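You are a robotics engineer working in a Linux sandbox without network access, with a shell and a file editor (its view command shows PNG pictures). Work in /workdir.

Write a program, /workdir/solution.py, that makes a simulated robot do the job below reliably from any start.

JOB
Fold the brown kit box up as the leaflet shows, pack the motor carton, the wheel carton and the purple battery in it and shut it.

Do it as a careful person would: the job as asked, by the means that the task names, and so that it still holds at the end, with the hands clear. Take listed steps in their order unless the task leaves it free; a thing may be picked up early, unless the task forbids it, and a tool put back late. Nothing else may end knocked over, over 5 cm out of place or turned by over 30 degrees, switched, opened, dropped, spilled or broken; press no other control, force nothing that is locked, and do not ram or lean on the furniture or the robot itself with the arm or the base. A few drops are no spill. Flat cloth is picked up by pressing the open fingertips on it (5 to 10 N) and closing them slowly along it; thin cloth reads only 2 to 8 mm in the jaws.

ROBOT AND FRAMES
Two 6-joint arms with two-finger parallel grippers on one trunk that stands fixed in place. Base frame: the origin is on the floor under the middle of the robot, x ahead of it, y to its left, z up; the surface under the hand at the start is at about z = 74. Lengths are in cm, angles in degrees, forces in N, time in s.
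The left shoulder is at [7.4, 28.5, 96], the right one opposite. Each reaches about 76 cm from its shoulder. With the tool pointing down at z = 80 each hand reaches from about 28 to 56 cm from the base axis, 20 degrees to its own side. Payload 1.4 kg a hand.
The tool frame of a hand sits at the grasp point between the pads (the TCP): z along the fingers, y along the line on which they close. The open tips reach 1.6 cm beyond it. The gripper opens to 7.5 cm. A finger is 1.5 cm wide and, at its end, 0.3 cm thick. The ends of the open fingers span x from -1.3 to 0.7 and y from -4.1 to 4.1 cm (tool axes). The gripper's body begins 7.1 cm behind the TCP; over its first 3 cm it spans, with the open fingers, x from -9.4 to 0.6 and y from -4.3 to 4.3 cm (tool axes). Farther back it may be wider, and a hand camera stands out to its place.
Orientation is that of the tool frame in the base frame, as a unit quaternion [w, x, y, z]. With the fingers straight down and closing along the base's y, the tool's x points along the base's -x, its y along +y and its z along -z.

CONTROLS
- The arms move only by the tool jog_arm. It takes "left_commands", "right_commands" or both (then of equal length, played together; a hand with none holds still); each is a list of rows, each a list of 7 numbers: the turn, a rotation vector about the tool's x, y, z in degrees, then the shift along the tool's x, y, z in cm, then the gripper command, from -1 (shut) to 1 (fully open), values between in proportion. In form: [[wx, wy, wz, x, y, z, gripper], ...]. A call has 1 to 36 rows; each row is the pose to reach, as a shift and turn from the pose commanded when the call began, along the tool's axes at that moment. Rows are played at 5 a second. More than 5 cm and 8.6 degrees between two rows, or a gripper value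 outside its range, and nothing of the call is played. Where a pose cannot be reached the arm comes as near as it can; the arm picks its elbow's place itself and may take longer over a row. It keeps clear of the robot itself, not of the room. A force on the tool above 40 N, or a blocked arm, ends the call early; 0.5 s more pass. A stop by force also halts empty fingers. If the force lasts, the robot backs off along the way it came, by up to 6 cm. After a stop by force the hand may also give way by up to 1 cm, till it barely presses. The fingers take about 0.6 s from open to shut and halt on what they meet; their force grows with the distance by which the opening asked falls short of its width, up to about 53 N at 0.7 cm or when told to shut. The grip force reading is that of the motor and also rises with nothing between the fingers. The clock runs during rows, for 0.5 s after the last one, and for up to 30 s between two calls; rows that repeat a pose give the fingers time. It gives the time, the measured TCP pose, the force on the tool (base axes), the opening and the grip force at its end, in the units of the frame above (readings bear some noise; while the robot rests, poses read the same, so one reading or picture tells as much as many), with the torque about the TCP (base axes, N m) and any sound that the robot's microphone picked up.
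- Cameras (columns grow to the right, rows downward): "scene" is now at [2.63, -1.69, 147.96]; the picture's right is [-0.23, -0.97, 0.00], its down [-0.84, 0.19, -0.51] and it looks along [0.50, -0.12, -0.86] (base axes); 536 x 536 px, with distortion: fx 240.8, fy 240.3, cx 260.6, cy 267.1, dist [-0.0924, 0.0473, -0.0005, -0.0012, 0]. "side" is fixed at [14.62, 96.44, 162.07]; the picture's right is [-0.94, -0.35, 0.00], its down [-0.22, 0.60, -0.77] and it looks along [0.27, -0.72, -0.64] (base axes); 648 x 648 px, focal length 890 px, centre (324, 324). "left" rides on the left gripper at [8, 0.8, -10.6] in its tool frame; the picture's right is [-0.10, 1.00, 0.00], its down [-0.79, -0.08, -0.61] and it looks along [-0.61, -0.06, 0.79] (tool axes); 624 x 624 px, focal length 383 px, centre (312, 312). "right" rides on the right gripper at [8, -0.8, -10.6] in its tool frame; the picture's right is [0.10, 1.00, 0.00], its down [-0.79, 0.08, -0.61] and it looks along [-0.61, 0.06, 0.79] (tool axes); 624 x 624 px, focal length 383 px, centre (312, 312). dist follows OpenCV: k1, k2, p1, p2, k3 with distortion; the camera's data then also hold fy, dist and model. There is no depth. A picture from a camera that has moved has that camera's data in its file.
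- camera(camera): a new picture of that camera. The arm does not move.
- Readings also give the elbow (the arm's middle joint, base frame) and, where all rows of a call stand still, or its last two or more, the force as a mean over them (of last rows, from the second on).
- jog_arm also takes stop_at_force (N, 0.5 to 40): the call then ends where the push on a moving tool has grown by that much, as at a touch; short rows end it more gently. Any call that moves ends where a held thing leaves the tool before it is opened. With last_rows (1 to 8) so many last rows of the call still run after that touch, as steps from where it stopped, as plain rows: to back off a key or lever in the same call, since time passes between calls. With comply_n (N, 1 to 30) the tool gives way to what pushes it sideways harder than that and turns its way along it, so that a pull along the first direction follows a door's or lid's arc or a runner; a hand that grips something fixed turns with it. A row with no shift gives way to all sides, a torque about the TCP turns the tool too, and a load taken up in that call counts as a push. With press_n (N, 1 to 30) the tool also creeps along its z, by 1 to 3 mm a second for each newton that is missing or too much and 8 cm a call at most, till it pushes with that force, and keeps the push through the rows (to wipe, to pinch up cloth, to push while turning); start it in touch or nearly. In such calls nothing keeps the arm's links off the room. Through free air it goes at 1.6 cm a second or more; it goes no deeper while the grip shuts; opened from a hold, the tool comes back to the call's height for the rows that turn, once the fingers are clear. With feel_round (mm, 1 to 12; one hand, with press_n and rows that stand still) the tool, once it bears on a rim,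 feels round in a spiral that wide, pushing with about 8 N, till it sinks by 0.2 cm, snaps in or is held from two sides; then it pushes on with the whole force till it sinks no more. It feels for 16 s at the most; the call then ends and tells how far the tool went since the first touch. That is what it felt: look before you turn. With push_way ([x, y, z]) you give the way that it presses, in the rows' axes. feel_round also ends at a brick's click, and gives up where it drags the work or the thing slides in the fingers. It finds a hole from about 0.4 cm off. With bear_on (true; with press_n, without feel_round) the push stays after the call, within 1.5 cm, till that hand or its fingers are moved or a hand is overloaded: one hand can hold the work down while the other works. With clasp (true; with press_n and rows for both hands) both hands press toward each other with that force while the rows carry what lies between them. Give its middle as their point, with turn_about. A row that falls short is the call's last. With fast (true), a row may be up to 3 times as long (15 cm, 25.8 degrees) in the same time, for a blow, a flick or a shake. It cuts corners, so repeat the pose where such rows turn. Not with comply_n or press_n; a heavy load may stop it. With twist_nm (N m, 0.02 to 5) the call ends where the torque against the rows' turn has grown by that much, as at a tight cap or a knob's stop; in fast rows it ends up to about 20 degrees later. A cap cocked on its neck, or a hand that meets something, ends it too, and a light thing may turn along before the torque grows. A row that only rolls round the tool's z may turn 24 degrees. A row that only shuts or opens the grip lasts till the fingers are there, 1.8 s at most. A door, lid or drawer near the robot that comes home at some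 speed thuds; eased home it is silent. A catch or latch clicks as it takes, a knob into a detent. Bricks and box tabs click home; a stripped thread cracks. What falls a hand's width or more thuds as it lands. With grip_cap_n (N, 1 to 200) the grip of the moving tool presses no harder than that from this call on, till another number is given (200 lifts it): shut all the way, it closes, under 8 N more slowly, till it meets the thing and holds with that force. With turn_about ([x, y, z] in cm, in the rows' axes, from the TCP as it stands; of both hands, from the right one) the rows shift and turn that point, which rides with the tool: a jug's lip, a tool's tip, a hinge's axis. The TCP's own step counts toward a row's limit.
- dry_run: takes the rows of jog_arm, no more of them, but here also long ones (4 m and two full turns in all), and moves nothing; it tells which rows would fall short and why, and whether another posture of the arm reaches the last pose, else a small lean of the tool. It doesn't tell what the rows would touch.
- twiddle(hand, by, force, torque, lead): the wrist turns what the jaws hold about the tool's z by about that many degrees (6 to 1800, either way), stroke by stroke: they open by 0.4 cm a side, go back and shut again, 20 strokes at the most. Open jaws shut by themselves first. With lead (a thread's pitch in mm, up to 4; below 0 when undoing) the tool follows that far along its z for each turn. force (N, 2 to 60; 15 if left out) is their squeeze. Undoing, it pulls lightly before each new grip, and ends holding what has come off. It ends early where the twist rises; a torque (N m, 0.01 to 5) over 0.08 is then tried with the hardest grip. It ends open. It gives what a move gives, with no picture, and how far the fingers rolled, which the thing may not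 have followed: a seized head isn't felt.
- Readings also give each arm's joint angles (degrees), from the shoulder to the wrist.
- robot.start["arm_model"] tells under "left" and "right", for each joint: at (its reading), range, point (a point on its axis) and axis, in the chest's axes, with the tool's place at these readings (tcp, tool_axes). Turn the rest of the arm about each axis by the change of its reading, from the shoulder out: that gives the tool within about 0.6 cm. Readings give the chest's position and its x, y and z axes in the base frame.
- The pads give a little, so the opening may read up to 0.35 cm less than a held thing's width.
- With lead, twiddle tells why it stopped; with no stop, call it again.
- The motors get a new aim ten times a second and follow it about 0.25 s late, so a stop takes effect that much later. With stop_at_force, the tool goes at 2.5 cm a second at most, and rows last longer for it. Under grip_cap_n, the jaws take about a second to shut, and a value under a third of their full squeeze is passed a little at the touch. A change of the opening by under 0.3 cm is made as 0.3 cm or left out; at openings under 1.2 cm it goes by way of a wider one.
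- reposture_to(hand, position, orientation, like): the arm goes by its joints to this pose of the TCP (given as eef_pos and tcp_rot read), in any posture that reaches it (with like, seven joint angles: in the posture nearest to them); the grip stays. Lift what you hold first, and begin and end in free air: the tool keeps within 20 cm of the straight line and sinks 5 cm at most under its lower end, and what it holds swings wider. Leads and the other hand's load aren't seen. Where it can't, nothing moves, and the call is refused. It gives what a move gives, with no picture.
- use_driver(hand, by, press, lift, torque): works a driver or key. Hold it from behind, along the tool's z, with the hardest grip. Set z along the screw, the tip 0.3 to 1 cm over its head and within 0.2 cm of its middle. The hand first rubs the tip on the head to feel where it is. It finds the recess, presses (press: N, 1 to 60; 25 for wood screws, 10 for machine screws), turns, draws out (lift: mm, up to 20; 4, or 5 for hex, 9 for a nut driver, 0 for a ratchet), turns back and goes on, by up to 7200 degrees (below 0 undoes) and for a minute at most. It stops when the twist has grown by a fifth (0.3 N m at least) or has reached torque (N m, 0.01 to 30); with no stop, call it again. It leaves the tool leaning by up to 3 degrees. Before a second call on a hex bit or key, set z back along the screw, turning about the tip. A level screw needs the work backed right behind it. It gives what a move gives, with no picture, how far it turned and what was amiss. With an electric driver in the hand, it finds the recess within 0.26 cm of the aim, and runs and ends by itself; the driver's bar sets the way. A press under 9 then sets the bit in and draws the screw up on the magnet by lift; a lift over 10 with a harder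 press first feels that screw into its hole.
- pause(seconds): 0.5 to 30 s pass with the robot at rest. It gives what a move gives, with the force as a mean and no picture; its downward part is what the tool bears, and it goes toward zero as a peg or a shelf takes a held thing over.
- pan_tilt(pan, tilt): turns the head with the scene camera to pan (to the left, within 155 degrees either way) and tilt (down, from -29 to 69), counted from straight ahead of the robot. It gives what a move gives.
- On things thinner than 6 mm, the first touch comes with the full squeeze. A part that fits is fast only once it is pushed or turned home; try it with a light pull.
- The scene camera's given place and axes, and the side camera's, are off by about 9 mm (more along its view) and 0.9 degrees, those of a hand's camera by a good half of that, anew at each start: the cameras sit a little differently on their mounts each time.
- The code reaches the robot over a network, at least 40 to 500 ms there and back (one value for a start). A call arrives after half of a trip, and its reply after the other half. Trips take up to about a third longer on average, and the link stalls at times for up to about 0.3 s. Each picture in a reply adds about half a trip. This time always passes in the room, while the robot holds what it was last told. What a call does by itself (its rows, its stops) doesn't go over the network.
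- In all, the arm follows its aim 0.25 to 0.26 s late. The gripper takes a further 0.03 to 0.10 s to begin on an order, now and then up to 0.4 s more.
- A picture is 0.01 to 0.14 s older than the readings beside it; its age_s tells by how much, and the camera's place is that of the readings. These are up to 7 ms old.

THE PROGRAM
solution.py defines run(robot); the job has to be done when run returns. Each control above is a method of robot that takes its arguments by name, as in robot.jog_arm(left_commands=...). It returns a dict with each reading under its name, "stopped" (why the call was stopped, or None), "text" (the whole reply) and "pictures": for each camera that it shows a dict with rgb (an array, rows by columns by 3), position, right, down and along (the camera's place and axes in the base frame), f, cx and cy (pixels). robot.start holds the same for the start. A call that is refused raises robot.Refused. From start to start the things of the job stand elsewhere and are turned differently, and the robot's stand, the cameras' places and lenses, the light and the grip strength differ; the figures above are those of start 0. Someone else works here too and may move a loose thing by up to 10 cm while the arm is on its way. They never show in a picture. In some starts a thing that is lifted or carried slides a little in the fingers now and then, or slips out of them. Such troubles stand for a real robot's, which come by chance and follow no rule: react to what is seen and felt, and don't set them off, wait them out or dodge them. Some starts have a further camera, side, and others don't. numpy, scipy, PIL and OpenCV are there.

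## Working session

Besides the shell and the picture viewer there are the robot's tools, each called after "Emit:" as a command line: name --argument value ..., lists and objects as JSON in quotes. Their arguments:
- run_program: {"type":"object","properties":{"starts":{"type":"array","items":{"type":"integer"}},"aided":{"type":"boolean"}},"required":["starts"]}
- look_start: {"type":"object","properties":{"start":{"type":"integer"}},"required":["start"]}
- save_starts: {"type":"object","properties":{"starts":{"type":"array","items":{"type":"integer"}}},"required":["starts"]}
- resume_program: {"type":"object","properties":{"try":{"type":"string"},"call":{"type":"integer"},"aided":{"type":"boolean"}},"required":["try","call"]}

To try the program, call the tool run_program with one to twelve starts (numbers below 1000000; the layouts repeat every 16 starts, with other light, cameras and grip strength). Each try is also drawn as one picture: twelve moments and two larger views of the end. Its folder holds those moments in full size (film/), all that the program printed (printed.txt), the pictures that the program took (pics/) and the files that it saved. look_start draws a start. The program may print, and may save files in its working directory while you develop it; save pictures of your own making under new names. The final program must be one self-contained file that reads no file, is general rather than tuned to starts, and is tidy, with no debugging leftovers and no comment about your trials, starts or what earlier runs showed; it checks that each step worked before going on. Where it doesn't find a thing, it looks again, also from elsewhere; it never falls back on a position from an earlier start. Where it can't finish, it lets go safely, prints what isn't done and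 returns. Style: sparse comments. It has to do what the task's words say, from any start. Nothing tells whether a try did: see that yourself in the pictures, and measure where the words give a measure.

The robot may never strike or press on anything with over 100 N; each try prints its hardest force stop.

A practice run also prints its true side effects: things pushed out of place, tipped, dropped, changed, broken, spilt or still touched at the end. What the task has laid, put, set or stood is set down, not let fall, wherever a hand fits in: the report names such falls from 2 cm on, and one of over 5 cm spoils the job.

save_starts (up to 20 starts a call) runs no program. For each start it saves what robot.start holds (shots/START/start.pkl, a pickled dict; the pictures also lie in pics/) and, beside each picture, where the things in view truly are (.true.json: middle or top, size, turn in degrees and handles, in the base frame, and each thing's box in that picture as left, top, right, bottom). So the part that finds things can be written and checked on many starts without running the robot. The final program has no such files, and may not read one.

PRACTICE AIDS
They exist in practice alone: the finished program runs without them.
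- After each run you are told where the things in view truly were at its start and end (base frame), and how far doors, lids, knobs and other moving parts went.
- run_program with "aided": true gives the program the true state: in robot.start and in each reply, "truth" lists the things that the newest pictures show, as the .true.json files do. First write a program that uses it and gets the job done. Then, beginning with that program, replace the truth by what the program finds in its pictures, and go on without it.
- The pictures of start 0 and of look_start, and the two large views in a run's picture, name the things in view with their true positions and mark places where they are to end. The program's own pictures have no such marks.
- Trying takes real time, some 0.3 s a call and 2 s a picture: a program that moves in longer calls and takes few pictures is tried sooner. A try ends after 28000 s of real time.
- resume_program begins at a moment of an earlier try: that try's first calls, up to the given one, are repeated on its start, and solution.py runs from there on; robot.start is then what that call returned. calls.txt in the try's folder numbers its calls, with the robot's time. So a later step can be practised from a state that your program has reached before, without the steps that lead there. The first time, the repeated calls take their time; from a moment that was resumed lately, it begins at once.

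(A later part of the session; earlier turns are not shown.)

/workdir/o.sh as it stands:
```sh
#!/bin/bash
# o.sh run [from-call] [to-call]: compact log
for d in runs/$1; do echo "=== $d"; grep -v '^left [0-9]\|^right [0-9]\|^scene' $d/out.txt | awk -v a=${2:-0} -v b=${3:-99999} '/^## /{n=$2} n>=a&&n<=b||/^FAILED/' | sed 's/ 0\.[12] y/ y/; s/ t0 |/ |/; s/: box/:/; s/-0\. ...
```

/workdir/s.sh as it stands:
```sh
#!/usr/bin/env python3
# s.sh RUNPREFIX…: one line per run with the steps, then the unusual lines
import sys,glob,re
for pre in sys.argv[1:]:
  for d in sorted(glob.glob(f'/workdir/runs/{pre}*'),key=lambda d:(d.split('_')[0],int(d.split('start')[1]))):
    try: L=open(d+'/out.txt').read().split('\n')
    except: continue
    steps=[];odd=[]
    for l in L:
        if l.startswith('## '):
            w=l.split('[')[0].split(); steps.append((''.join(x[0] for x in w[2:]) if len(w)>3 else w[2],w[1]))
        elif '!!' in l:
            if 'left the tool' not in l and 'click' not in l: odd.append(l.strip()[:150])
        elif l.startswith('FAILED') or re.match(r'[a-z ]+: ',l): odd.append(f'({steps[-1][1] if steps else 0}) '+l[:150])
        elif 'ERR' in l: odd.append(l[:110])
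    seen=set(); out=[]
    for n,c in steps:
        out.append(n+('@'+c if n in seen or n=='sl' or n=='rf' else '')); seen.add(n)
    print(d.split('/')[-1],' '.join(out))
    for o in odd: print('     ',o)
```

Emit:
run_program --starts '[36,39,40,41,42,45,46,47]' --aided true

```text
start 36: the program ran to its end; ended at 1211 s after 452 calls; force stops 0; side effects: none; picture: runs/138_start36/film.png
truly, at the start (base frame, cm): brown kit box middle [34.0, 10.4, 74.1], turned -9.0 degrees; motor carton middle [45.7, -20.4, 75.9], turned -107.0 degrees; brown kit box inside top [34.0, 10.6, 74.3], turned -9.0 degrees; wheel carton middle [38.6, -17.9, 75.6], turned -107.0 degrees; purple battery middle [31.5, -15.4, 75.2], turned -112.0 degrees; brown kit box front wall middle [32.3, -0.6, 74.1], turned to -0.0 degrees (shut 90.0, open 0.0); brown kit box left side middle [22.5, 12.1, 74.1], turned to 0.0 degrees (shut 90.0, open 0.0); brown kit box wall top middle [31.9, -3.3, 74.1], turned to -0.0 degrees (shut 90.0, open 0.0); brown kit box back wall middle [35.6, 21.3, 74.1], turned to -0.0 degrees (shut 90.0, open 0.0); brown kit box right side middle [45.4, 8.6, 74.1], turned to 0.0 degrees (shut 90.0, open 0.0); brown kit box left front ear middle [20.9, 1.0, 74.1], turned to -0.0 degrees (shut 90.0, open 0.0); brown kit box inner wall middle [31.5, -5.9, 74.1], turned to 0.0 degrees (shut 90.0, open 0.0); brown kit box left back ear middle [24.2, 23.0, 74.1], turned to 0.0 degrees (shut 90.0, open 0.0); brown kit box right front ear middle [43.7, -2.5, 74.1], turned to -0.0 degrees (shut 90.0, open 0.0); blue parts tray middle [38.6, -17.9, 74.6], turned -109.0 degrees; brown kit box right back ear middle [47.0, 19.5, 74.1], turned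 to 0.0 degrees (shut 90.0, open 0.0)
truly, at the end (base frame, cm): brown kit box middle [40.7, 8.7, 74.1], turned -1.0 degrees; motor carton middle [44.3, 9.7, 75.8], turned -91.0 degrees; brown kit box inside top [40.7, 8.9, 74.3], turned -1.0 degrees; wheel carton middle [37.4, 11.9, 75.5], turned -91.0 degrees; purple battery middle [37.1, 5.8, 75.1], turned -90.0 degrees; brown kit box wall top middle [40.6, 0.3, 79.0], turned to 81.4 degrees (shut 90.0, open 0.0); brown kit box left front ear middle [34.3, 0.4, 76.6], turned to 89.6 degrees (shut 90.0, open 0.0); brown kit box lid flap middle [40.6, 1.2, 77.0], turned to 87.1 degrees (shut 90.0, open 0.0); brown kit box front wall middle [40.6, 0.0, 76.6], turned to 89.5 degrees (shut 90.0, open 0.0); brown kit box inner wall middle [40.6, 0.7, 76.7], turned to 97.7 degrees (shut 90.0, open 0.0); brown kit box left back ear middle [34.3, 17.1, 76.6], turned to 89.4 degrees (shut 90.0, open 0.0); brown kit box back wall middle [40.8, 17.5, 76.6], turned to 87.4 degrees (shut 90.0, open 0.0); brown kit box lid middle [40.7, 9.4, 79.0], turned to 92.6 degrees (shut 90.0, open 0.0); brown kit box left lid wing middle [32.1, 9.2, 77.1], turned to 95.1 degrees (shut 90.0, open 0.0); brown kit box left side middle [31.5, 8.8, 76.6], turned to 89.6 degrees (shut 90.0, open 0.0); brown kit box right front ear middle [46.8, 0.3, 76.6], turned to 89.6 degrees (shut 90.0, open 0.0)
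truly, parts that move: brown kit box front wall turns from 90 (shut) to 0 (open) degrees: -0 at the start, -0.1 to 90.6 on the way, 89.5 at the end; brown kit box left side turns from 90 (shut) to 0 (open) degrees: 0 at the start, 0 to 147.9 on the way, 89.6 at the end; brown kit box wall top turns from 90 (shut) to 0 (open) degrees: -0 at the start, -0 to 98 on the way, 81.4 at the end; brown kit box back wall turns from 90 (shut) to 0 (open) degrees: -0 at the start, -0.1 to 90.6 on the way, 87.4 at the end; brown kit box right side turns from 90 (shut) to 0 (open) degrees: 0 at the start, 0 to 150.2 on the way, 89.7 at the end; brown kit box left front ear turns from 90 (shut) to 0 (open) degrees: -0 at the start, -27.8 to 169.9 on the way, 89.6 at the end; brown kit box inner wall turns from 90 (shut) to 0 (open) degrees: 0 at the start, 0 to 110.1 on the way, 97.7 at the end; brown kit box left back ear turns from 90 (shut) to 0 (open) degrees: 0 at the start, -27.8 to 169.5 on the way, 89.4 at the end

start 39: the program ran to its end; ended at 1140 s after 440 calls; force stops 0; side effects: none; picture: runs/138_start39/film.png
truly, at the start (base frame, cm): brown kit box middle [40.4, 7.0, 74.1], turned -10.0 degrees; motor carton middle [48.2, -26.7, 75.9], turned -36.0 degrees; brown kit box inside top [40.4, 7.2, 74.3], turned -10.0 degrees; wheel carton middle [43.6, -32.7, 75.6], turned -36.0 degrees; purple battery middle [39.0, -38.6, 75.2], turned -41.0 degrees; brown kit box left side middle [29.0, 9.0, 74.1], turned to 0.0 degrees (shut 90.0, open 0.0); brown kit box left front ear middle [27.0, -2.1, 74.1], turned to -0.0 degrees (shut 90.0, open 0.0); brown kit box front wall middle [38.4, -3.9, 74.1], turned to -0.0 degrees (shut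 90.0, open 0.0); brown kit box wall top middle [38.0, -6.6, 74.1], turned to -0.0 degrees (shut 90.0, open 0.0); brown kit box left back ear middle [30.9, 19.9, 74.1], turned to 0.0 degrees (shut 90.0, open 0.0); brown kit box inner wall middle [37.5, -9.2, 74.1], turned to 0.0 degrees (shut 90.0, open 0.0); blue parts tray middle [43.6, -32.7, 74.6], turned -38.0 degrees; brown kit box back wall middle [42.3, 17.9, 74.1], turned to -0.0 degrees (shut 90.0, open 0.0); brown kit box right side middle [51.8, 5.0, 74.1], turned to 0.0 degrees (shut 90.0, open 0.0); brown kit box right front ear middle [49.8, -6.0, 74.1], turned to -0.0 degrees (shut 90.0, open 0.0); brown kit box left lid wing middle [33.7, 30.5, 74.1], turned to 0.0 degrees (shut 90.0, open 0.0)
truly, at the end (base frame, cm): brown kit box middle [39.4, 9.6, 74.1], turned -1.0 degrees; motor carton middle [42.7, 9.9, 75.8], turned 90.0 degrees; brown kit box inside top [39.4, 9.7, 74.3], turned -1.0 degrees; wheel carton middle [35.6, 13.2, 75.5], turned 0.0 degrees; purple battery middle [35.5, 6.6, 75.1], turned 89.0 degrees; brown kit box wall top middle [39.2, 1.2, 79.0], turned to 82.6 degrees (shut 90.0, open 0.0); brown kit box left front ear middle [33.0, 1.3, 76.6], turned to 89.6 degrees (shut 90.0, open 0.0); brown kit box front wall middle [39.2, 0.9, 76.6], turned to 89.4 degrees (shut 90.0, open 0.0); brown kit box inner wall middle [39.3, 1.6, 76.7], turned to 96.5 degrees (shut 90.0, open 0.0); brown kit box lid flap middle [39.3, 2.1, 76.5], turned to 85.6 degrees (shut 90.0, open 0.0); brown kit box left back ear middle [33.0, 18.0, 76.6], turned to 90.3 degrees (shut 90.0, open 0.0); brown kit box back wall middle [39.5, 18.3, 76.6], turned to 87.6 degrees (shut 90.0, open 0.0); brown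 kit box lid middle [39.4, 10.3, 78.7], turned to 94.1 degrees (shut 90.0, open 0.0); brown kit box left side middle [30.2, 9.7, 76.6], turned to 89.6 degrees (shut 90.0, open 0.0); brown kit box left lid wing middle [30.8, 10.1, 76.8], turned to 94.7 degrees (shut 90.0, open 0.0); brown kit box right front ear middle [45.5, 1.1, 76.6], turned to 89.6 degrees (shut 90.0, open 0.0)
truly, parts that move: brown kit box left side turns from 90 (shut) to 0 (open) degrees: 0 at the start, 0 to 148.5 on the way, 89.6 at the end; brown kit box left front ear turns from 90 (shut) to 0 (open) degrees: -0 at the start, -29.3 to 165 on the way, 89.6 at the end; brown kit box front wall turns from 90 (shut) to 0 (open) degrees: -0 at the start, -0.1 to 90.6 on the way, 89.4 at the end; brown kit box wall top turns from 90 (shut) to 0 (open) degrees: -0 at the start, -0 to 97.9 on the way, 82.6 at the end; brown kit box left back ear turns from 90 (shut) to 0 (open) degrees: 0 at the start, -29.9 to 172 on the way, 90.3 at the end; brown kit box inner wall turns from 90 (shut) to 0 (open) degrees: 0 at the start, 0 to 110.3 on the way, 96.5 at the end; brown kit box back wall turns from 90 (shut) to 0 (open) degrees: -0 at the start, -0.1 to 90.6 on the way, 87.6 at the end; brown kit box right side turns from 90 (shut) to 0 (open) degrees: 0 at the start, 0 to 148.8 on the way, 89.6 at the end

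start 40: the program ran to its end; ended at 1450 s after 553 calls; force stops 1, the hardest at 40 N; side effects: none; picture: runs/138_start40/film.png
truly, at the start (base frame, cm): brown kit box middle [34.3, 9.9, 74.1], turned 4.0 degrees; motor carton middle [51.2, -14.2, 75.9], turned -49.0 degrees; brown kit box inside top [34.3, 10.0, 74.3], turned 4.0 degrees; wheel carton middle [45.4, -18.9, 75.6], turned -49.0 degrees; purple battery middle [39.5, -23.6, 75.2], turned -54.0 degrees; blue parts tray middle [45.4, -18.9, 74.6], turned -51.0 degrees; brown kit box left side middle [22.7, 9.1, 74.1], turned to 0.0 degrees (shut 90.0, open 0.0); brown kit box inner wall middle [35.3, -6.6, 74.1], turned to 0.0 degrees (shut 90.0, open 0.0); brown kit box left front ear middle [23.5, -2.1, 74.1], turned to -0.0 degrees (shut 90.0, open 0.0); brown kit box front wall middle [35.0, -1.2, 74.1], turned to -0.0 degrees (shut 90.0, open 0.0); brown kit box wall top middle [35.2, -3.9, 74.1], turned to -0.0 degrees (shut 90.0, open 0.0); brown kit box left back ear middle [22.0, 20.1, 74.1], turned to 0.0 degrees (shut 90.0, open 0.0); brown kit box back wall middle [33.6, 20.9, 74.1], turned to -0.0 degrees (shut 90.0, open 0.0); brown kit box right side middle [45.8, 10.6, 74.1], turned to 0.0 degrees (shut 90.0, open 0.0); brown kit box right front ear middle [46.5, -0.6, 74.1], turned to -0.0 degrees (shut 90.0, open 0.0); brown kit box right back ear middle [45.1, 21.6, 74.1], turned to 0.0 degrees (shut 90.0, open 0.0)
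truly, at the end (base frame, cm): brown kit box middle [37.9, 10.3, 74.1], turned -1.0 degrees; motor carton middle [41.6, 10.6, 75.8], turned 89.0 degrees; brown kit box inside top [37.9, 10.5, 74.3], turned -1.0 degrees; wheel carton middle [34.4, 13.0, 75.5], turned -1.0 degrees; purple battery middle [34.5, 6.8, 75.1], turned 90.0 degrees; brown kit box wall top middle [37.8, 1.9, 79.0], turned to 80.6 degrees (shut 90.0, open 0.0); brown kit box left front ear middle [31.5, 2.0, 76.6], turned to 89.6 degrees (shut 90.0, open 0.0); brown kit box lid flap middle [37.8, 2.8, 77.2], turned to 87.6 degrees (shut 90.0, open 0.0); brown kit box front wall middle [37.8, 1.6, 76.6], turned to 89.5 degrees (shut 90.0, open 0.0); brown kit box inner wall middle [37.8, 2.3, 76.7], turned to 98.4 degrees (shut 90.0, open 0.0); brown kit box left back ear middle [31.5, 18.7, 76.6], turned to 89.9 degrees (shut 90.0, open 0.0); brown kit box back wall middle [38.0, 19.1, 76.6], turned to 87.4 degrees (shut 90.0, open 0.0); brown kit box lid middle [37.9, 11.0, 79.1], turned to 91.9 degrees (shut 90.0, open 0.0); brown kit box left lid wing middle [29.3, 10.8, 77.2], turned to 94.7 degrees (shut 90.0, open 0.0); brown kit box right front ear middle [44.0, 1.9, 76.6], turned to 89.6 degrees (shut 90.0, open 0.0); brown kit box left side middle [28.7, 10.4, 76.6], turned to 89.6 degrees (shut 90.0, open 0.0)
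truly, parts that move: brown kit box left side turns from 90 (shut) to 0 (open) degrees: 0 at the start, 0 to 148.9 on the way, 89.6 at the end; brown kit box inner wall turns from 90 (shut) to 0 (open) degrees: 0 at the start, 0 to 109.9 on the way, 98.4 at the end; brown kit box left front ear turns from 90 (shut) to 0 (open) degrees: -0 at the start, -31.1 to 171 on the way, 89.6 at the end; brown kit box front wall turns from 90 (shut) to 0 (open) degrees: -0 at the start, -0.1 to 90.6 on the way, 89.5 at the end; brown kit box wall top turns from 90 (shut) to 0 (open) degrees: -0 at the start, -0 to 98 on the way, 80.6 at the end; brown kit box left back ear turns from 90 (shut) to 0 (open) degrees: 0 at the start, -31.7 to 168.8 on the way, 89.9 at the end; brown kit box back wall turns from 90 (shut) to 0 (open) degrees: -0 at the start, -0.1 to 90.6 on the way, 87.4 at the end; brown kit box right side turns from 90 (shut) to 0 (open) degrees: 0 at the start, 0 to 149.7 on the way, 89.6 at the end

start 41: the program ran to its end; ended at 1168 s after 475 calls; force stops 0; side effects: none; picture: runs/138_start41/film.png
truly, at the start (base frame, cm): brown kit box middle [32.0, 17.7, 74.1], turned 15.0 degrees; motor carton middle [36.7, -10.0, 75.9], turned 22.0 degrees; brown kit box inside top [31.9, 17.9, 74.3], turned 15.0 degrees; wheel carton middle [39.3, -17.1, 75.6], turned 22.0 degrees; purple battery middle [41.8, -24.1, 75.2], turned 17.0 degrees; brown kit box front wall middle [34.8, 7.0, 74.1], turned to -0.0 degrees (shut 90.0, open 0.0); brown kit box right side middle [43.1, 20.7, 74.1], turned to 0.0 degrees (shut 90.0, open 0.0); brown kit box wall top middle [35.5, 4.4, 74.1], turned to -0.0 degrees (shut 90.0, open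 0.0); brown kit box right front ear middle [46.0, 9.8, 74.1], turned to -0.0 degrees (shut 90.0, open 0.0); brown kit box inner wall middle [36.2, 1.8, 74.1], turned to 0.0 degrees (shut 90.0, open 0.0); brown kit box back wall middle [29.1, 28.4, 74.1], turned to -0.0 degrees (shut 90.0, open 0.0); brown kit box left side middle [20.8, 14.7, 74.1], turned to 0.0 degrees (shut 90.0, open 0.0); brown kit box right back ear middle [40.3, 31.4, 74.1], turned to 0.0 degrees (shut 90.0, open 0.0); brown kit box left front ear middle [23.7, 3.9, 74.1], turned to -0.0 degrees (shut 90.0, open 0.0); blue parts tray middle [39.3, -17.1, 74.6], turned 20.0 degrees; brown kit box left back ear middle [18.0, 25.4, 74.1], turned to 0.0 degrees (shut 90.0, open 0.0)
truly, at the end (base frame, cm): brown kit box middle [38.3, 9.6, 74.1], turned 1.0 degrees; motor carton middle [41.6, 10.2, 75.8], turned -1.0 degrees; brown kit box inside top [38.3, 9.7, 74.3], turned 1.0 degrees; wheel carton middle [34.4, 12.8, 75.5], turned 1.0 degrees; purple battery middle [34.3, 6.4, 75.1], turned 92.0 degrees; brown kit box wall top middle [38.4, 1.2, 79.0], turned to 82.7 degrees (shut 90.0, open 0.0); brown kit box left front ear middle [32.2, 1.1, 76.6], turned to 89.6 degrees (shut 90.0, open 0.0); brown kit box lid flap middle [38.4, 2.0, 77.2], turned to 87.7 degrees (shut 90.0, open 0.0); brown kit box front wall middle [38.4, 0.9, 76.6], turned to 89.4 degrees (shut 90.0, open 0.0); brown kit box inner wall middle [38.4, 1.6, 76.7], turned to 96.3 degrees (shut 90.0, open 0.0); brown kit box left back ear middle [31.7, 17.8, 76.6], turned to 89.9 degrees (shut 90.0, open 0.0); brown kit box back wall middle [38.2, 18.3, 76.6], turned to 87.4 degrees (shut 90.0, open 0.0); brown kit box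 left lid wing middle [29.8, 9.8, 77.2], turned to 94.9 degrees (shut 90.0, open 0.0); brown kit box lid middle [38.3, 10.3, 79.1], turned to 91.8 degrees (shut 90.0, open 0.0); brown kit box left side middle [29.1, 9.4, 76.6], turned to 89.6 degrees (shut 90.0, open 0.0); brown kit box right front ear middle [44.7, 1.3, 76.6], turned to 89.6 degrees (shut 90.0, open 0.0)
truly, parts that move: brown kit box front wall turns from 90 (shut) to 0 (open) degrees: -0 at the start, -0.1 to 90.6 on the way, 89.4 at the end; brown kit box right side turns from 90 (shut) to 0 (open) degrees: 0 at the start, 0 to 148.5 on the way, 89.6 at the end; brown kit box wall top turns from 90 (shut) to 0 (open) degrees: -0 at the start, -0 to 98 on the way, 82.7 at the end; brown kit box right front ear turns from 90 (shut) to 0 (open) degrees: -0 at the start, -29.4 to 172 on the way, 89.6 at the end; brown kit box inner wall turns from 90 (shut) to 0 (open) degrees: 0 at the start, 0 to 109.6 on the way, 96.3 at the end; brown kit box back wall turns from 90 (shut) to 0 (open) degrees: -0 at the start, -1.9 to 90.5 on the way, 87.4 at the end; brown kit box left side turns from 90 (shut) to 0 (open) degrees: 0 at the start, 0 to 148.8 on the way, 89.6 at the end; brown kit box right back ear turns from 90 (shut) to 0 (open) degrees: 0 at the start, -30.8 to 172 on the way, 89.8 at the end

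start 42: the program ran to its end; ended at 1150 s after 415 calls; force stops 0; side effects: none; picture: runs/138_start42/film.png
truly, at the start (base frame, cm): brown kit box middle [38.6, 7.5, 74.1], turned -8.0 degrees; motor carton middle [35.8, -18.6, 75.9], turned -16.0 degrees; brown kit box inside top [38.7, 7.7, 74.3], turned -8.0 degrees; wheel carton middle [33.5, -25.8, 75.6], turned -16.0 degrees; purple battery middle [31.2, -32.9, 75.2], turned -21.0 degrees; blue parts tray middle [33.5, -25.8, 74.6], turned -18.0 degrees; brown kit box left side middle [27.2, 9.1, 74.1], turned to 0.0 degrees (shut 90.0, open 0.0); brown kit box left front ear middle [25.7, -2.1, 74.1], turned to -0.0 degrees (shut 90.0, open 0.0); brown kit box front wall middle [37.1, -3.5, 74.1], turned to -0.0 degrees (shut 90.0, open 0.0); brown kit box wall top middle [36.8, -6.2, 74.1], turned to -0.0 degrees (shut 90.0, open 0.0); brown kit box left back ear middle [28.7, 20.0, 74.1], turned to 0.0 degrees (shut 90.0, open 0.0); brown kit box inner wall middle [36.4, -8.8, 74.1], turned to 0.0 degrees (shut 90.0, open 0.0); brown kit box back wall middle [40.1, 18.5, 74.1], turned to -0.0 degrees (shut 90.0, open 0.0); brown kit box right side middle [50.1, 6.0, 74.1], turned to 0.0 degrees (shut 90.0, open 0.0); brown kit box right front ear middle [48.6, -5.2, 74.1], turned to -0.0 degrees (shut 90.0, open 0.0); brown kit box left lid wing middle [31.1, 30.7, 74.1], turned to 0.0 degrees (shut 90.0, open 0.0)
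truly, at the end (base frame, cm): brown kit box middle [38.3, 11.9, 74.1], turned -2.0 degrees; motor carton middle [35.8, -18.6, 75.9], turned -16.0 degrees; brown kit box inside top [38.4, 12.0, 74.3], turned -2.0 degrees; wheel carton middle [33.5, -25.8, 75.6], turned -16.0 degrees; purple battery middle [31.2, -32.9, 75.2], turned -21.0 degrees; blue parts tray middle [33.5, -25.8, 74.6], turned -18.0 degrees; brown kit box left lid wing middle [28.6, 34.2, 74.2], turned to 0.2 degrees (shut 90.0, open 0.0); brown kit box lid flap middle [39.5, 43.6, 74.2], turned to 0.2 degrees (shut 90.0, open 0.0); brown kit box lid middle [39.1, 33.5, 74.1], turned to 0.0 degrees (shut 90.0, open 0.0); brown kit box left back ear middle [27.2, 23.3, 74.2], turned to 0.0 degrees (shut 90.0, open 0.0); brown kit box back wall middle [38.7, 22.9, 74.1], turned to -0.0 degrees (shut 90.0, open 0.0); brown kit box right lid wing middle [49.7, 33.4, 74.2], turned to 0.2 degrees (shut 90.0, open 0.0); brown kit box inner wall middle [37.8, -4.6, 74.2], turned to 0.0 degrees (shut 90.0, open 0.0); brown kit box left side middle [26.8, 12.3, 74.2], turned to 0.2 degrees (shut 90.0, open 0.0); brown kit box right back ear middle [50.3, 22.5, 74.2], turned to 0.1 degrees (shut 90.0, open 0.0); brown kit box wall top middle [37.9, -2.0, 74.2], turned to 0.0 degrees (shut 90.0, open 0.0)
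truly, parts that move: brown kit box left side turns from 90 (shut) to 0 (open) degrees: 0 at the start, 0 to 0.2 on the way, 0.2 at the end; brown kit box left front ear turns from 90 (shut) to 0 (open) degrees: -0 at the start, -0 to 0.2 on the way, 0.2 at the end; brown kit box front wall turns from 90 (shut) to 0 (open) degrees: -0 at the start, -0 to -0 on the way, 0 at the end; brown kit box wall top turns from 90 (shut) to 0 (open) degrees: -0 at the start, -0 to -0 on the way, 0 at the end; brown kit box left back ear turns from 90 (shut) to 0 (open) degrees: 0 at the start, 0 to 0 on the way, 0 at the end; brown kit box inner wall turns from 90 (shut) to 0 (open) degrees: 0 at the start, 0 to 0 on the way, 0 at the end; brown kit box back wall turns from 90 (shut) to 0 (open) degrees: -0 at the start, -0 to -0 on the way, -0 at the end; brown kit box right side turns from 90 (shut) to 0 (open) degrees: 0 at the start, 0 to 0.1 on the way, 0.1 at the end

start 45: the program ran to its end; ended at 1461 s after 571 calls; force stops 0; side effects: none; picture: runs/138_start45/film.png
truly, at the start (base frame, cm): brown kit box middle [31.2, 11.1, 74.1], turned 12.0 degrees; motor carton middle [24.3, -20.2, 75.9], turned 25.0 degrees; brown kit box inside top [31.2, 11.3, 74.3], turned 12.0 degrees; wheel carton middle [27.2, -27.1, 75.6], turned 25.0 degrees; purple battery middle [30.2, -34.0, 75.2], turned 20.0 degrees; brown kit box front wall middle [33.5, 0.3, 74.1], turned to -0.0 degrees (shut 90.0, open 0.0); brown kit box left front ear middle [22.3, -2.2, 74.1], turned to -0.0 degrees (shut 90.0, open 0.0); brown kit box left side middle [19.9, 8.8, 74.1], turned to 0.0 degrees (shut 90.0, open 0.0); brown kit box wall top middle [34.1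, -2.4, 74.1], turned to -0.0 degrees (shut 90.0, open 0.0); blue parts tray middle [27.2, -27.1, 74.6], turned 23.0 degrees; brown kit box inner wall middle [34.6, -5.0, 74.1], turned to 0.0 degrees (shut 90.0, open 0.0); brown kit box right front ear middle [44.9, 2.5, 74.1], turned to -0.0 degrees (shut 90.0, open 0.0); brown kit box back wall middle [29.0, 22.0, 74.1], turned to -0.0 degrees (shut 90.0, open 0.0); brown kit box left back ear middle [17.7, 19.5, 74.1], turned to 0.0 degrees (shut 90.0, open 0.0); brown kit box right side middle [42.6, 13.5, 74.1], turned to 0.0 degrees (shut 90.0, open 0.0); brown kit box right back ear middle [40.3, 24.3, 74.1], turned to 0.0 degrees (shut 90.0, open 0.0)
truly, at the end (base frame, cm): brown kit box middle [38.0, 7.8, 74.1], turned -1.0 degrees; motor carton middle [41.5, 6.4, 77.4], turned -91.0 degrees; brown kit box inside top [38.0, 8.0, 74.3], turned -1.0 degrees; wheel carton middle [34.4, 10.3, 75.5], turned 180.0 degrees; purple battery middle [34.3, 4.2, 75.1], turned 179.0 degrees; brown kit box lid flap middle [38.2, 16.6, 94.4], turned to 73.2 degrees (shut 90.0, open 0.0); brown kit box wall top middle [37.9, -0.5, 79.0], turned to 82.9 degrees (shut 90.0, open 0.0); brown kit box left lid wing middle [29.5, 17.4, 86.0], turned to 91.6 degrees (shut 90.0, open 0.0); brown kit box left front ear middle [31.6, -0.4, 76.6], turned to 89.6 degrees (shut 90.0, open 0.0); brown kit box lid middle [38.2, 19.1, 85.8], turned to 47.0 degrees (shut 90.0, open 0.0); brown kit box front wall middle [37.9, -0.9, 76.6], turned to 89.4 degrees (shut 90.0, open 0.0); brown kit box inner wall middle [37.9, -0.2, 76.7], turned to 96.2 degrees (shut 90.0, open 0.0); brown kit box right front ear middle [44.2, -0.6, 76.6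], turned to 89.6 degrees (shut 90.0, open 0.0); brown kit box left side middle [28.8, 7.9, 76.6], turned to 88.9 degrees (shut 90.0, open 0.0); brown kit box right lid wing middle [46.8, 17.1, 86.0], turned to 93.2 degrees (shut 90.0, open 0.0); blue parts tray middle [27.2, -27.1, 74.6], turned 23.0 degrees
truly, parts that move: brown kit box front wall turns from 90 (shut) to 0 (open) degrees: -0 at the start, -0.2 to 90.5 on the way, 89.4 at the end; brown kit box left front ear turns from 90 (shut) to 0 (open) degrees: -0 at the start, -27.8 to 167.2 on the way, 89.6 at the end; brown kit box left side turns from 90 (shut) to 0 (open) degrees: 0 at the start, 0 to 148 on the way, 88.9 at the end; brown kit box wall top turns from 90 (shut) to 0 (open) degrees: -0 at the start, -0 to 97.6 on the way, 82.9 at the end; brown kit box inner wall turns from 90 (shut) to 0 (open) degrees: 0 at the start, 0 to 109.5 on the way, 96.2 at the end; brown kit box right front ear turns from 90 (shut) to 0 (open) degrees: -0 at the start, -36.3 to 172 on the way, 89.6 at the end; brown kit box back wall turns from 90 (shut) to 0 (open) degrees: -0 at the start, -0.3 to 90.5 on the way, 86.4 at the end; brown kit box left back ear turns from 90 (shut) to 0 (open) degrees: 0 at the start, -27.8 to 168.7 on the way, 88.7 at the end

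start 46: the program ran to its end; ended at 1170 s after 482 calls; force stops 0; side effects: none; picture: runs/138_start46/film.png
truly, at the start (base frame, cm): brown kit box middle [49.5, 20.9, 74.1], turned 25.0 degrees; motor carton middle [43.9, -16.2, 75.9], turned 103.0 degrees; brown kit box inside top [49.5, 21.0, 74.3], turned 25.0 degrees; wheel carton middle [51.2, -14.8, 75.6], turned 103.0 degrees; purple battery middle [58.6, -13.3, 75.2], turned 98.0 degrees; brown kit box left side middle [39.0, 16.0, 74.1], turned to 0.0 degrees (shut 90.0, open 0.0); blue parts tray middle [51.2, -14.8, 74.6], turned 101.0 degrees; brown kit box left back ear middle [34.4, 26.0, 74.1], turned to 0.0 degrees (shut 90.0, open 0.0); brown kit box left front ear middle [43.8, 5.8, 74.1], turned to -0.0 degrees (shut 90.0, open 0.0); brown kit box left lid wing middle [30.7, 36.4, 74.1], turned to 0.0 degrees (shut 90.0, open 0.0); brown kit box back wall middle [44.9, 30.9, 74.1], turned to -0.0 degrees (shut 90.0, open 0.0); brown kit box front wall middle [54.2, 10.8, 74.1], turned to -0.0 degrees (shut 90.0, open 0.0); brown kit box inner wall middle [56.5, 5.9, 74.1], turned to 0.0 degrees (shut 90.0, open 0.0); brown kit box wall top middle [55.3, 8.4, 74.1], turned to -0.0 degrees (shut 90.0, open 0.0); brown kit box lid middle [40.5, 40.5, 74.1], turned to -0.0 degrees (shut 90.0, open 0.0); brown kit box right side middle [60.0, 25.7, 74.1], turned to 0.0 degrees (shut 90.0, open 0.0)
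truly, at the end (base frame, cm): brown kit box middle [42.8, 7.3, 74.1], turned 0.0 degrees; motor carton middle [45.8, 8.4, 75.8], turned 90.0 degrees; brown kit box inside top [42.8, 7.5, 74.3], turned 0.0 degrees; wheel carton middle [38.9, 10.0, 75.5], turned 180.0 degrees; brown kit box wall top middle [42.9, -1.0, 79.0], turned to 84.6 degrees (shut 90.0, open 0.0); brown kit box left front ear middle [36.6, -1.1, 76.6], turned to 89.6 degrees (shut 90.0, open 0.0); brown kit box lid flap middle [42.9, -0.2, 77.2], turned to 87.5 degrees (shut 90.0, open 0.0); brown kit box front wall middle [42.9, -1.4, 76.6], turned to 89.4 degrees (shut 90.0, open 0.0); brown kit box inner wall middle [42.9, -0.6, 76.7], turned to 94.5 degrees (shut 90.0, open 0.0); brown kit box left back ear middle [36.3, 15.6, 76.6], turned to 89.6 degrees (shut 90.0, open 0.0); brown kit box back wall middle [42.8, 16.1, 76.6], turned to 87.4 degrees (shut 90.0, open 0.0); brown kit box lid middle [42.8, 8.0, 79.0], turned to 92.0 degrees (shut 90.0, open 0.0); brown kit box left lid wing middle [34.3, 7.6, 77.2], turned to 95.2 degrees (shut 90.0, open 0.0); brown kit box left side middle [33.7, 7.3, 76.6], turned to 89.6 degrees (shut 90.0, open 0.0); brown kit box right front ear middle [49.1, -1.0, 76.6], turned to 89.6 degrees (shut 90.0, open 0.0); brown kit box right back ear middle [49.2, 15.7, 76.6], turned to 89.6 degrees (shut 90.0, open 0.0)
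truly, parts that move: brown kit box left side turns from 90 (shut) to 0 (open) degrees: 0 at the start, 0 to 148.5 on the way, 89.6 at the end; brown kit box left back ear turns from 90 (shut) to 0 (open) degrees: 0 at the start, -30.2 to 170.3 on the way, 89.6 at the end; brown kit box left front ear turns from 90 (shut) to 0 (open) degrees: -0 at the start, -29.6 to 171.4 on the way, 89.6 at the end; brown kit box left lid wing turns from 90 (shut) to 0 (open) degrees: 0 at the start, 0 to 171.9 on the way, 95.2 at the end; brown kit box back wall turns from 90 (shut) to 0 (open) degrees: -0 at the start, -0.1 to 90.5 on the way, 87.4 at the end; brown kit box front wall turns from 90 (shut) to 0 (open) degrees: -0 at the start, -0.1 to 90.6 on the way, 89.4 at the end; brown kit box inner wall turns from 90 (shut) to 0 (open) degrees: 0 at the start, 0 to 108.6 on the way, 94.5 at the end; brown kit box wall top turns from 90 (shut) to 0 (open) degrees: -0 at the start, -0 to 98.2 on the way, 84.6 at the end

start 47: the program ran to its end; ended at 1213 s after 480 calls; force stops 0; side effects: none; picture: runs/138_start47/film.png
truly, at the start (base frame, cm): brown kit box middle [44.2, 9.1, 74.1], turned 148.0 degrees; motor carton middle [54.3, -29.5, 75.9], turned -44.0 degrees; brown kit box inside top [44.1, 8.9, 74.3], turned 148.0 degrees; wheel carton middle [48.9, -34.6, 75.6], turned -44.0 degrees; purple battery middle [43.5, -39.8, 75.2], turned -49.0 degrees; brown kit box right back ear middle [28.6, 5.8, 74.1], turned to 0.0 degrees (shut 90.0, open 0.0); brown kit box right lid wing middle [23.6, -3.9, 74.1], turned to 0.0 degrees (shut 90.0, open 0.0); brown kit box left lid wing middle [41.5, -15.1, 74.1], turned to 0.0 degrees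 (shut 90.0, open 0.0); brown kit box back wall middle [38.3, -0.3, 74.1], turned to -0.0 degrees (shut 90.0, open 0.0); brown kit box lid flap middle [27.4, -17.8, 74.1], turned to 0.0 degrees (shut 90.0, open 0.0); brown kit box lid middle [32.7, -9.3, 74.1], turned to -0.0 degrees (shut 90.0, open 0.0); brown kit box right side middle [34.4, 15.2, 74.1], turned to 0.0 degrees (shut 90.0, open 0.0); blue parts tray middle [48.9, -34.6, 74.6], turned -46.0 degrees; brown kit box left back ear middle [48.2, -6.4, 74.1], turned to 0.0 degrees (shut 90.0, open 0.0); brown kit box right front ear middle [40.4, 24.7, 74.1], turned to -0.0 degrees (shut 90.0, open 0.0); brown kit box left side middle [54.0, 2.9, 74.1], turned to 0.0 degrees (shut 90.0, open 0.0)
truly, at the end (base frame, cm): brown kit box middle [41.5, 10.2, 74.1], turned -1.0 degrees; motor carton middle [44.6, 10.5, 75.8], turned 89.0 degrees; brown kit box inside top [41.5, 10.4, 74.3], turned -1.0 degrees; wheel carton middle [37.5, 13.0, 75.5], turned 0.0 degrees; purple battery middle [37.5, 6.9, 75.1], turned 90.0 degrees; brown kit box wall top middle [41.4, 1.8, 79.0], turned to 84.2 degrees (shut 90.0, open 0.0); brown kit box left front ear middle [35.2, 1.9, 76.6], turned to 89.6 degrees (shut 90.0, open 0.0); brown kit box front wall middle [41.4, 1.5, 76.6], turned to 89.4 degrees (shut 90.0, open 0.0); brown kit box inner wall middle [41.4, 2.2, 76.7], turned to 94.9 degrees (shut 90.0, open 0.0); brown kit box lid flap middle [41.4, 2.7, 76.7], turned to 86.2 degrees (shut 90.0, open 0.0); brown kit box left back ear middle [35.1, 18.6, 76.6], turned to 90.3 degrees (shut 90.0, open 0.0); brown kit box back wall middle [41.6, 19.0, 76.6], turned to 87.5 degrees (shut 90.0, open 0.0); brown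 kit box lid middle [41.5, 10.9, 78.8], turned to 93.5 degrees (shut 90.0, open 0.0); brown kit box left lid wing middle [32.9, 10.7, 76.9], turned to 94.5 degrees (shut 90.0, open 0.0); brown kit box right front ear middle [47.6, 1.8, 76.6], turned to 89.6 degrees (shut 90.0, open 0.0); brown kit box left side middle [32.3, 10.3, 76.6], turned to 89.6 degrees (shut 90.0, open 0.0)
truly, parts that move: brown kit box right back ear turns from 90 (shut) to 0 (open) degrees: 0 at the start, -33.3 to 172 on the way, 90.4 at the end; brown kit box right lid wing turns from 90 (shut) to 0 (open) degrees: 0 at the start, 0 to 171.4 on the way, 94.6 at the end; brown kit box left lid wing turns from 90 (shut) to 0 (open) degrees: 0 at the start, 0 to 171.4 on the way, 94.5 at the end; brown kit box back wall turns from 90 (shut) to 0 (open) degrees: -0 at the start, -1.8 to 90.6 on the way, 87.5 at the end; brown kit box lid flap turns from 90 (shut) to 0 (open) degrees: 0 at the start, -9.6 to 123.5 on the way, 86.2 at the end; brown kit box lid turns from 90 (shut) to 0 (open) degrees: -0 at the start, -1.6 to 94.1 on the way, 93.5 at the end; brown kit box right side turns from 90 (shut) to 0 (open) degrees: 0 at the start, 0 to 149 on the way, 89.6 at the end; brown kit box left back ear turns from 90 (shut) to 0 (open) degrees: 0 at the start, -30.8 to 170.7 on the way, 90.3 at the end
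```

```bash
cd /workdir; ./s.sh 138_ | cut -c1-220; grep -h 'peak MB' runs/138_*/out.txt | tr '\n' ';'; echo; head -40 runs/138_start42/out.txt | cut -c1-200
```

```text
138_start36 sfs rsr bsr sns rsl bsl tow ffel ffer sf rf@209 fbe rb fwl fwr pwl pwr rb@350 ff pmc pwc ppb sl@433
138_start39 sfs rsr bsr sns rsl bsl ffel ffer sf rf@193 fbe rb fwl fwr pwl pwr rb@331 ff pmc pwc ppb sl@421
138_start40 drag sfs sfs@56 rsr bsr tow sns tow@136 rsl tow@165 bsl tow@199 ffel tow@235 tow@251 ffer sf rf@308 fbe rb fwl fwr pwl pwr rb@447 ff pmc pwc ppb sl@533
      !! 45 stopped in row 6 (left hand): the force on the tool passed its limit at 40 N (the readings are from after the stop); the commanded pose is now t
      (41) start far side: stopped in row 6 (left hand): the force on the tool passed its limit at 40 N (the readings are from after the stop); the commanded pos
138_start41 sfs rsr bsr sns rsl tow bsl tow@149 ffel ffer sf rf@227 fbe rb fwl fwr pwl pwr rb@367 ff pmc pwc ppb sl@456
138_start42 
      (0) survey: the right camera did not make out the flat box
      (0) survey: the right camera did not make out the flat box
      (0) survey: the right camera did not make out the flat box
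      (0) survey: the right camera did not make out the flat box
      (0) survey: the right camera did not make out the flat box
      (0) survey: the right camera did not make out the flat box
      (0) survey: the right camera did not make out the flat box
      (0) survey: the right camera did not make out the flat box
      (0) survey: the right camera did not make out the flat box
      (0) survey: the right camera did not make out the flat box
      (0) survey: the right camera did not make out the flat box
      (0) FAILED the flat box could not be brought into reach and measured ['begin:2057', 'survey:874']
138_start45 drag sfs rsr bsr sns rsl bsl ffel ffer sf rf@204 fbe rb fwl fwr pwl pwr rb@343 ff pmc pmc@398 pwc ppb sl@448 sl@470 sl@492 sl@514 mb sl@549
      !! 384 right hand out of reach, approached as far as the arm can: row 7 (row 7: the arm would meet the robot's body; short by 0.8 cm and 0.0 degrees)
      !! 385 right hand out of reach, approached as far as the arm can: row 1 (row 1: the arm would meet the robot's body; short by 1.1 cm and 0.0 degrees)
      (381) pack motor carton: the motor carton is not in the fingers
      !! 403 right hand out of reach, approached as far as the arm can: row 7 (row 7: the arm would meet the robot's body; short by 0.4 cm and 0.0 degrees)
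      (448) shut lid: the lid jammed
      (470) shut lid: the lid jammed
      (492) shut lid: the lid jammed
      (514) shut lid: the lid jammed
      (549) shut lid: the lid jammed
      (549) FAILED could not shut lid ['exp:2130', 'proceed:1933']
138_start46 sfs rsr bsr tow sns rsl bsl tow@149 ffel ffer sf rf@227 fbe rb fwl fwr pwl pwr rb@367 ff mb pmc pwc ppb sl@463
138_start47 drag sfs rsr bsr sns rsl bsl ffel ffer sf rf@228 fbe rb fwl fwr pwl pwr rb@369 ff pmc pwc ppb sl@461
peak MB 272 cpu 148;peak MB 267 cpu 139;peak MB 270 cpu 183;peak MB 269 cpu 155;peak MB 180 cpu 93;peak MB 272 cpu 198;peak MB 273 cpu 152;peak MB 272 cpu 148;
scene [38.24  7.61 -7.38] [37.5 12.   0. ]
[5 13s] dragged: box 0.8 -0.1 0.1 y-2 t0 |  | l 0.2,24.9,0.6 e 0.8,0.3,0.3 F -0,-0,-8 g 0.0/40 | r 0.3,-5.4,0.4 e 0.3,-0.1,0.1 F -0,0,-8 g 0.0/44
scene [38.02 11.95 -1.85] None
left 123 1.47 rms 0.27 [-0.  -0.5  0.5 -2.1  1.2 -3.7] [-0.03  0.14  0.05  0.02 -0.02  0.04] [39.16 11.45 -1.87]
left 187 1.35 rms 0.34 [ 0.3  1.  -2.2 -1.1  1.1 -3.7] [-0.32  0.47 -0.1  -0.06 -0.05 -0.03] [39.78 11.93 -2.  ]
left 130 1.54 rms 0.48 [-0.1  0.9 -0.9 -2.1  1.1 -4.1] [-0.36  0.52 -0.57 -0.19 -0.04 -0.03] [39.36 12.36 -2.08]
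left 166 1.49 rms 0.52 [ 0.1  0.4 -0.2 -2.2  1.1 -3.9] [-0.5   0.66 -0.55 -0.1  -0.09 -0.05] [39.16 12.28 -2.03]
left 153 1.41 rms 0.53 [-0.   0.5 -0.5 -2.   1.1 -4. ] [-0.45  0.62 -0.54 -0.16 -0.12 -0.05] [39.24 12.32 -2.05]
left 214 1.31 rms 0.63 [-0.2  0.3 -0.6 -1.8  1.  -4.8] [-0.51  0.43 -0.39 -0.27 -0.16 -0.57] [39.33 12.41 -2.09]
right missed
right missed
right missed
right missed
right missed
right missed
right missed
right missed
right missed
right missed
survey: the right camera did not make out the flat box
scene [38.09 11.98 -1.51] None
left 147 1.38 rms 0.26 [ 0.3 -0.6  0.3 -2.3  1.7 -3.1] [-0.02  0.14  0.06  0.03 -0.03  0.03] [39.15 11.35 -1.48]
left 186 1.26 rms 0.37 [ 0.4  0.4 -1.7 -1.   1.5 -3.3] [-0.55  0.51 -0.07  0.12 -0.23 -0.04] [39.59 11.88 -1.62]
left 126 1.58 rms 0.45 [-0.4  0.7 -0.9 -1.8  1.3 -4.2] [-0.35  0.56 -0.42 -0.17 -0.38 -0.04] [39.49 12.49 -1.79]
left 149 1.31 rms 0.51 [-0.3  0.6 -0.5 -2.2  1.2 -4.1] [-0.31  0.56 -0.56 -0.23 -0.26 -0.04] [39.35 12.52 -1.77]
left 208 1.29 rms 0.53 [-0.5  0.4 -0.4 -2.   1.  -4.2] [-0.38  0.52 -0.48 -0.39 -0.29 -0.03] [39.39 12.6  -1.8 ]
left 201 1.21 rms 0.63 [-0.4  0.  -0.4 -1.7  1.  -4.5] [-0.49  0.48 -0.29 -0.34 -0.34 -0.47] [39.35 12.48 -1.77]
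right missed
right missed
right missed
right missed
right missed
right missed
right missed
right missed
right missed
right missed
survey: the right camera did not make out the flat box
scene [38.07 11.94 -1.52] None
left 148 1.33 rms 0.26 [ 0.4 -0.6  0.3 -2.3  1.6 -3.1] [-0.01  0.14  0.06  0.03 -0.03  0.03] [39.13 11.35 -1.49]
```

```bash
cd /workdir && n=$(grep -m1 '## .* pack' runs/138_start45/out.txt | cut -d' ' -f2); N=60 W=210 ./o.sh 138_start45 $n
```

```text
=== runs/138_start45
## 381 pack motor carton
     sight motor carton 0.97 [ 24.5 -20.3] 26  err [ 0.3 -0.3] 0 z [74.4, 77.4] t 0
   !! 384 right hand out of reach: row 7 (row 7: the arm would meet the robot's body; short by 0.8 cm and 0 degrees)
   !! 385 right hand out of reach: row 1 (row 1: the arm would meet the robot's body; short by 1.1 cm and 0 degrees)
   !! 387 stopped in row 1 (right hand): the held thing left the tool
[388 1007s] gripped 6.2: -0.1 -0.1 y0 | BW 32 LID 6 FLAP 73 LBE 90 LLW 95 RLW 95 | r -14.6,-29.7,2.8 e 0.1,0.2,1.4 F 1,3,-21 g 3.0/32
[388 1007s] set: -0.1 -0.1 y0 | BW 32 LID 6 FLAP 73 LBE 90 LLW 95 RLW 95 | r -14.6,-29.7,2.8 e 0.1,0.2,1.4 F 1,3,-21 g 3.0/32
pack motor carton: the motor carton is not in the fingers
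[398 1017s] look q 1.61 at [39.4  9.6 -0.5] moved [-0.   0.  -0.1] BW 32 LID 5 FLAP 78 LBE 88 LLW 95 RBE 89 RLW 94
## 398 pack motor carton
     sight motor carton 0.97 [ 23.9 -17.5] 95  err [0.2 1.4] -27 z [74.4, 80.6] t 90
     sight motor carton 0.97 [ 23.6 -17.8] 106  err [-0.1  1.2] -16 z [74.4, 80.6] t 90
   !! 403 right hand out of reach: row 7 (row 7: the arm would meet the robot's body; short by 0.4 cm and 0 degrees)
[405 1034s] gripped 3.2: -0.1 -0.1 y1 | BW 32 LID 6 FLAP 73 LBE 90 LLW 95 RLW 95 | r -15.9,-27.6,1.6 e -0.3,-0.1,0.1 F 0,1,-1 g 3.0/26
[408 1043s] set: -0.1 -0.1 y1 | BW 32 FLAP 73 LBE 90 RBE 91 | r 3.3,0.4,1.9 e -0.5,-0.4,0.4 F 1,1,-4 g 3.0/26
[417 1053s] look q 1.59 at [39.3  9.6 -0.4] moved [-0.1  0.   0.1] BW 33 LID 5 FLAP 79(TRUE 73) LBE 88 LLW 95 RBE 87 RLW 95
     sight motor carton 0.99 [43.5  7. ] 102  err [ 0.8 -1.3] 19 z [74.3, 80.5] t 90
## 417 pack wheel carton
     sight wheel carton 0.96 [ 27.3 -27. ] 28  err [ 0.2 -0.2] 2 z [74.4, 76.8] t 0
[421 1073s] gripped 4.4: 0 -0.2 y0 | BW 32 LID 6 FLAP 73 LBE 90 LLW 95 RBE 91 RLW 95 | r -12.2,-37.0,1.3 e -0.4,-0.2,-0.2 F -0,1,3 g 4.3/25
[424 1086s] set: 0 -0.2 y0 | BW 32 FLAP 73 LBE 90 RBE 91 | r -3.8,2.9,1.7 e -0.4,-0.3,0.3 F 1,1,-4 g 4.3/26
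[432 1095s] look q 1.59 at [39.4  9.6 -0.5] moved [ 0.  -0.1 -0.1] BW 32 LID 5 FLAP 79(TRUE 73) LBE 86 LLW 95 RBE 88 RLW 94
     sight motor carton 0.99 [43.5  6.9] 102  err [ 0.8 -1.5] 16 z [74.3, 80.5] t 90
     sight wheel carton 0.98 [35.9 12.3] 1  err [0.2 0.2] 0 z [74.3, 76.7] t 0
## 432 pack purple battery
     sight purple battery 0.79 [ 30.1 -33.8] 23  err [-0.  -0.1] 1 z [74.4, 76.1] t 0
[436 1115s] gripped 4.8: -0.1 -0.1 y1 | BW 32 LID 6 FLAP 73 LBE 90 LLW 95 RBE 91 RLW 95 | r -9.3,-43.5,1.1 e -0.3,0,-0.3 F -1,1,5 g 4.8/26
[440 1129s] set: -0.1 -0.1 y1 | BW 32 FLAP 73 LBE 90 LLW 95 | r -3.9,-3.3,1.5 e -0.5,-0.5,0 F 1,1,-4 g 4.8/27
[448 1137s] look q 1.60 at [39.4  9.6 -0.4] moved [-0.  0.  0.] BW 32 LID 6 FLAP 79(TRUE 73) LBE 87 LLW 95 RBE 87 RLW 94
     sight motor carton 0.99 [42.9  6.9] 91  err [ 0.2 -1.5] 2 z [74.3, 80.5] t 90
     sight wheel carton 0.99 [35.9 12.2] 91  err [0.2 0.1] 1 z [74.3, 76.7] t 0
     sight purple battery 0.82 [35.6  6.6] -2  err [0.2 0.3] -2 z [74.3, 76.0] t 0
## 448 shut lid
[453 1164s] up: -0.1 -0.1 y0 | BW 90 LID 32 FLAP 73 LBE 90 LLW 95 RLW 95 | l -1.1,5.2,11.1 e -1.1,-0.8,0.1 F 2,-3,-3 g 0/42 | r 1.2,-8.8,4.3 e 0.2,0.1,0.1 F -0,1,0 g 2.1/0
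[454 1167s] down: -0.1 -0.1 y0 | BW 90 LID 60 FLAP 73 LBE 90 LLW 95 | l -0.9,2.7,8.8 e -0.9,-0.7,-0.1 F 2,-4,-6 g 0/41 | r 1.3,-8.9,4.2 e 0.3,0,0 F -0,1,0 g 2.0/0
[455 1168s] lean 35 4: 0.2 -0.4 y-1 | BW 90 LID 61 FLAP 77 LBE 90 LLW 95 | l -0.6,2.3,8.7 e -0.6,-0.7,0.5 F 3,-5,-8 g 0/42 | r 1.5,-9.3,3.8 e 0.5,-0.4,-0.4 F -1,0,3 g 2.0/0
[456 1170s] lean 27 7: 0.2 -0.5 y-1 | BW 90 LID 69 FLAP 94 LBE 90 LLW 95 | l -0.5,1.8,7.9 e -0.5,-0.8,0.4 F 2,-4,-11 g 0/42 | r 0.9,-9.7,3.4 e -0.1,-0.8,-0.8 F -1,1,2 g 2.0/0
[457 1172s] lean 19 10: 0.3 -0.5 y-1 | BW 90 LID 78 FLAP 106 LBE 90 LLW 95 | l -0.5,1.5,7.0 e -0.5,-0.9,0 F 1,-3,-10 g 0/41 | r 0.7,-9.5,3.7 e -0.3,-0.6,-0.5 F 0,1,-0 g 1.7/0
[458 1173s] lean 19 11: 0.3 -0.5 y-1 | BW 90 LID 78 FLAP 106 LBE 90 LLW 95 | l -0.4,1.4,7.0 e -0.4,-0.9,0.2 F 1,0,-13 g 0/41 | r 0.7,-9.5,3.7 e -0.3,-0.6,-0.5 F 0,2,0 g 1.7/0
[459 1175s] lean 16 13: 0.3 -0.5 y-1 | BW 89 LID 79 FLAP 102 LBE 90 LLW 95 | l -0.4,1.5,7.0 e -0.4,-0.8,0.3 F 2,1,-17 g 0/42 | r 0.7,-9.5,3.8 e -0.3,-0.6,-0.4 F -0,1,1 g 1.7/0
shut lid: the lid jammed
[470 1194s] look q 1.82 at [39.6  9.5 -0.3] moved [ 0.3 -0.1  0.1] BW 47 LID 42 FLAP 77 LBE 87 LLW 95 RBE 87 RLW 97
     sight motor carton 0.97 [42.7  9.8] 96  err [-0.3  1.2] 7 z [74.3, 80.5] t 90
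     sight wheel carton 0.99 [35.8 12.3] 2  err [-0.2  0. ] 2 z [74.3, 76.7] t 0
     sight purple battery 0.58 [35.6  5.8] 139  err [-0.2 -0.7] -41 z [74.3, 76.0] t 0
## 470 shut lid
[475 1224s] up: 0 0.1 y0 | BW 75 LID 55 FLAP 73 LBE 90 LLW 95 RLW 95 | l -0.3,5.2,11.4 e -0.3,-0.5,0 F -0,-1,-1 g 0/37 | r 1.3,-8.6,4.4 e 0.3,0.3,0.2 F -0,0,1 g 2.1/0
[476 1226s] down: 0 0.1 y0 | BW 84 LID 69 FLAP 73 LBE 89 LLW 93 | l -0.7,2.2,9.0 e -0.7,-1.2,0.2 F 1,-1,-4 g 0/37 | r 1.3,-8.6,4.3 e 0.3,0.3,0.1 F -0,0,1 g 2.1/0
[477 1228s] lean 35 4: 0.1 0.1 y0 | BW 85 LID 71 FLAP 73 LBE 89 LLW 93 | l -0.6,1.9,8.7 e -0.6,-1.0,0.5 F 2,-3,-7 g 0/37 | r 1.3,-9.1,3.8 e 0.3,-0.2,-0.4 F -1,0,2 g 2.1/0
[478 1229s] lean 27 7: 0.1 0.1 y0 | BW 86 LID 77 FLAP 90 LBE 89 LLW 93 | l -0.5,1.5,7.9 e -0.5,-1.0,0.4 F 1,-3,-9 g 0/37 | r 1.0,-9.2,3.8 e 0,-0.3,-0.4 F -0,1,0 g 1.8/0
[479 1231s] lean 19 10: 0.1 0.1 y0 | BW 86 LID 82 FLAP 97 LBE 89 LLW 93 | l -0.5,1.4,7.1 e -0.5,-1.0,0.2 F 1,-3,-12 g 0/37 | r 1.0,-9.1,4.1 e -0,-0.2,-0.1 F -0,1,-0 g 1.8/0
[480 1233s] lean 19 11: 0.1 0.1 y0 | BW 86 LID 82 FLAP 97 LBE 89 LLW 93 | l -0.5,1.3,7.2 e -0.5,-1.1,0.3 F 2,0,-14 g 0/37 | r 1.0,-9.1,4.1 e -0,-0.2,-0.1 F -0,1,-0 g 1.8/0
[481 1234s] lean 16 13: 0.1 0.1 y0 | BW 86 LID 82 FLAP 98 LBE 89 LLW 93 | l -0.4,1.4,7.2 e -0.4,-0.9,0.5 F 2,1,-17 g 0/37 | r 1.0,-9.0,4.2 e 0,-0.1,0 F -0,1,0 g 1.8/0
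shut lid: the lid jammed
[492 1253s] look q 1.83 at [39.6 10.  -0.4] moved [-0.   0.5 -0.1] BW 41(TRUE 47) LID 54(TRUE 46) FLAP 70 LBE 86 LLW 93 RBE 86 RLW 97
     sight motor carton 0.97 [42.7 10.2] 96  err [-0.3  1.2] 7 z [74.3, 80.5] t 90
     sight wheel carton 0.98 [35.7 12.5] 3  err [-0.3 -0.3] 3 z [74.3, 76.7] t 0
     sight purple battery 0.55 [35.7  6.2] 136  err [-0.1 -0.7] -44 z [74.3, 76.0] t 0
## 492 shut lid
[497 1283s] up: 0 0.1 y0 | BW 73 LID 56 FLAP 73 LBE 89 LLW 93 RLW 95 | l -0.3,5.3,11.4 e -0.3,-0.5,0 F 0,-1,-1 g 0/40 | r 1.3,-8.6,4.3 e 0.3,0.3,0.1 F -0,0,1 g 2.1/1
```

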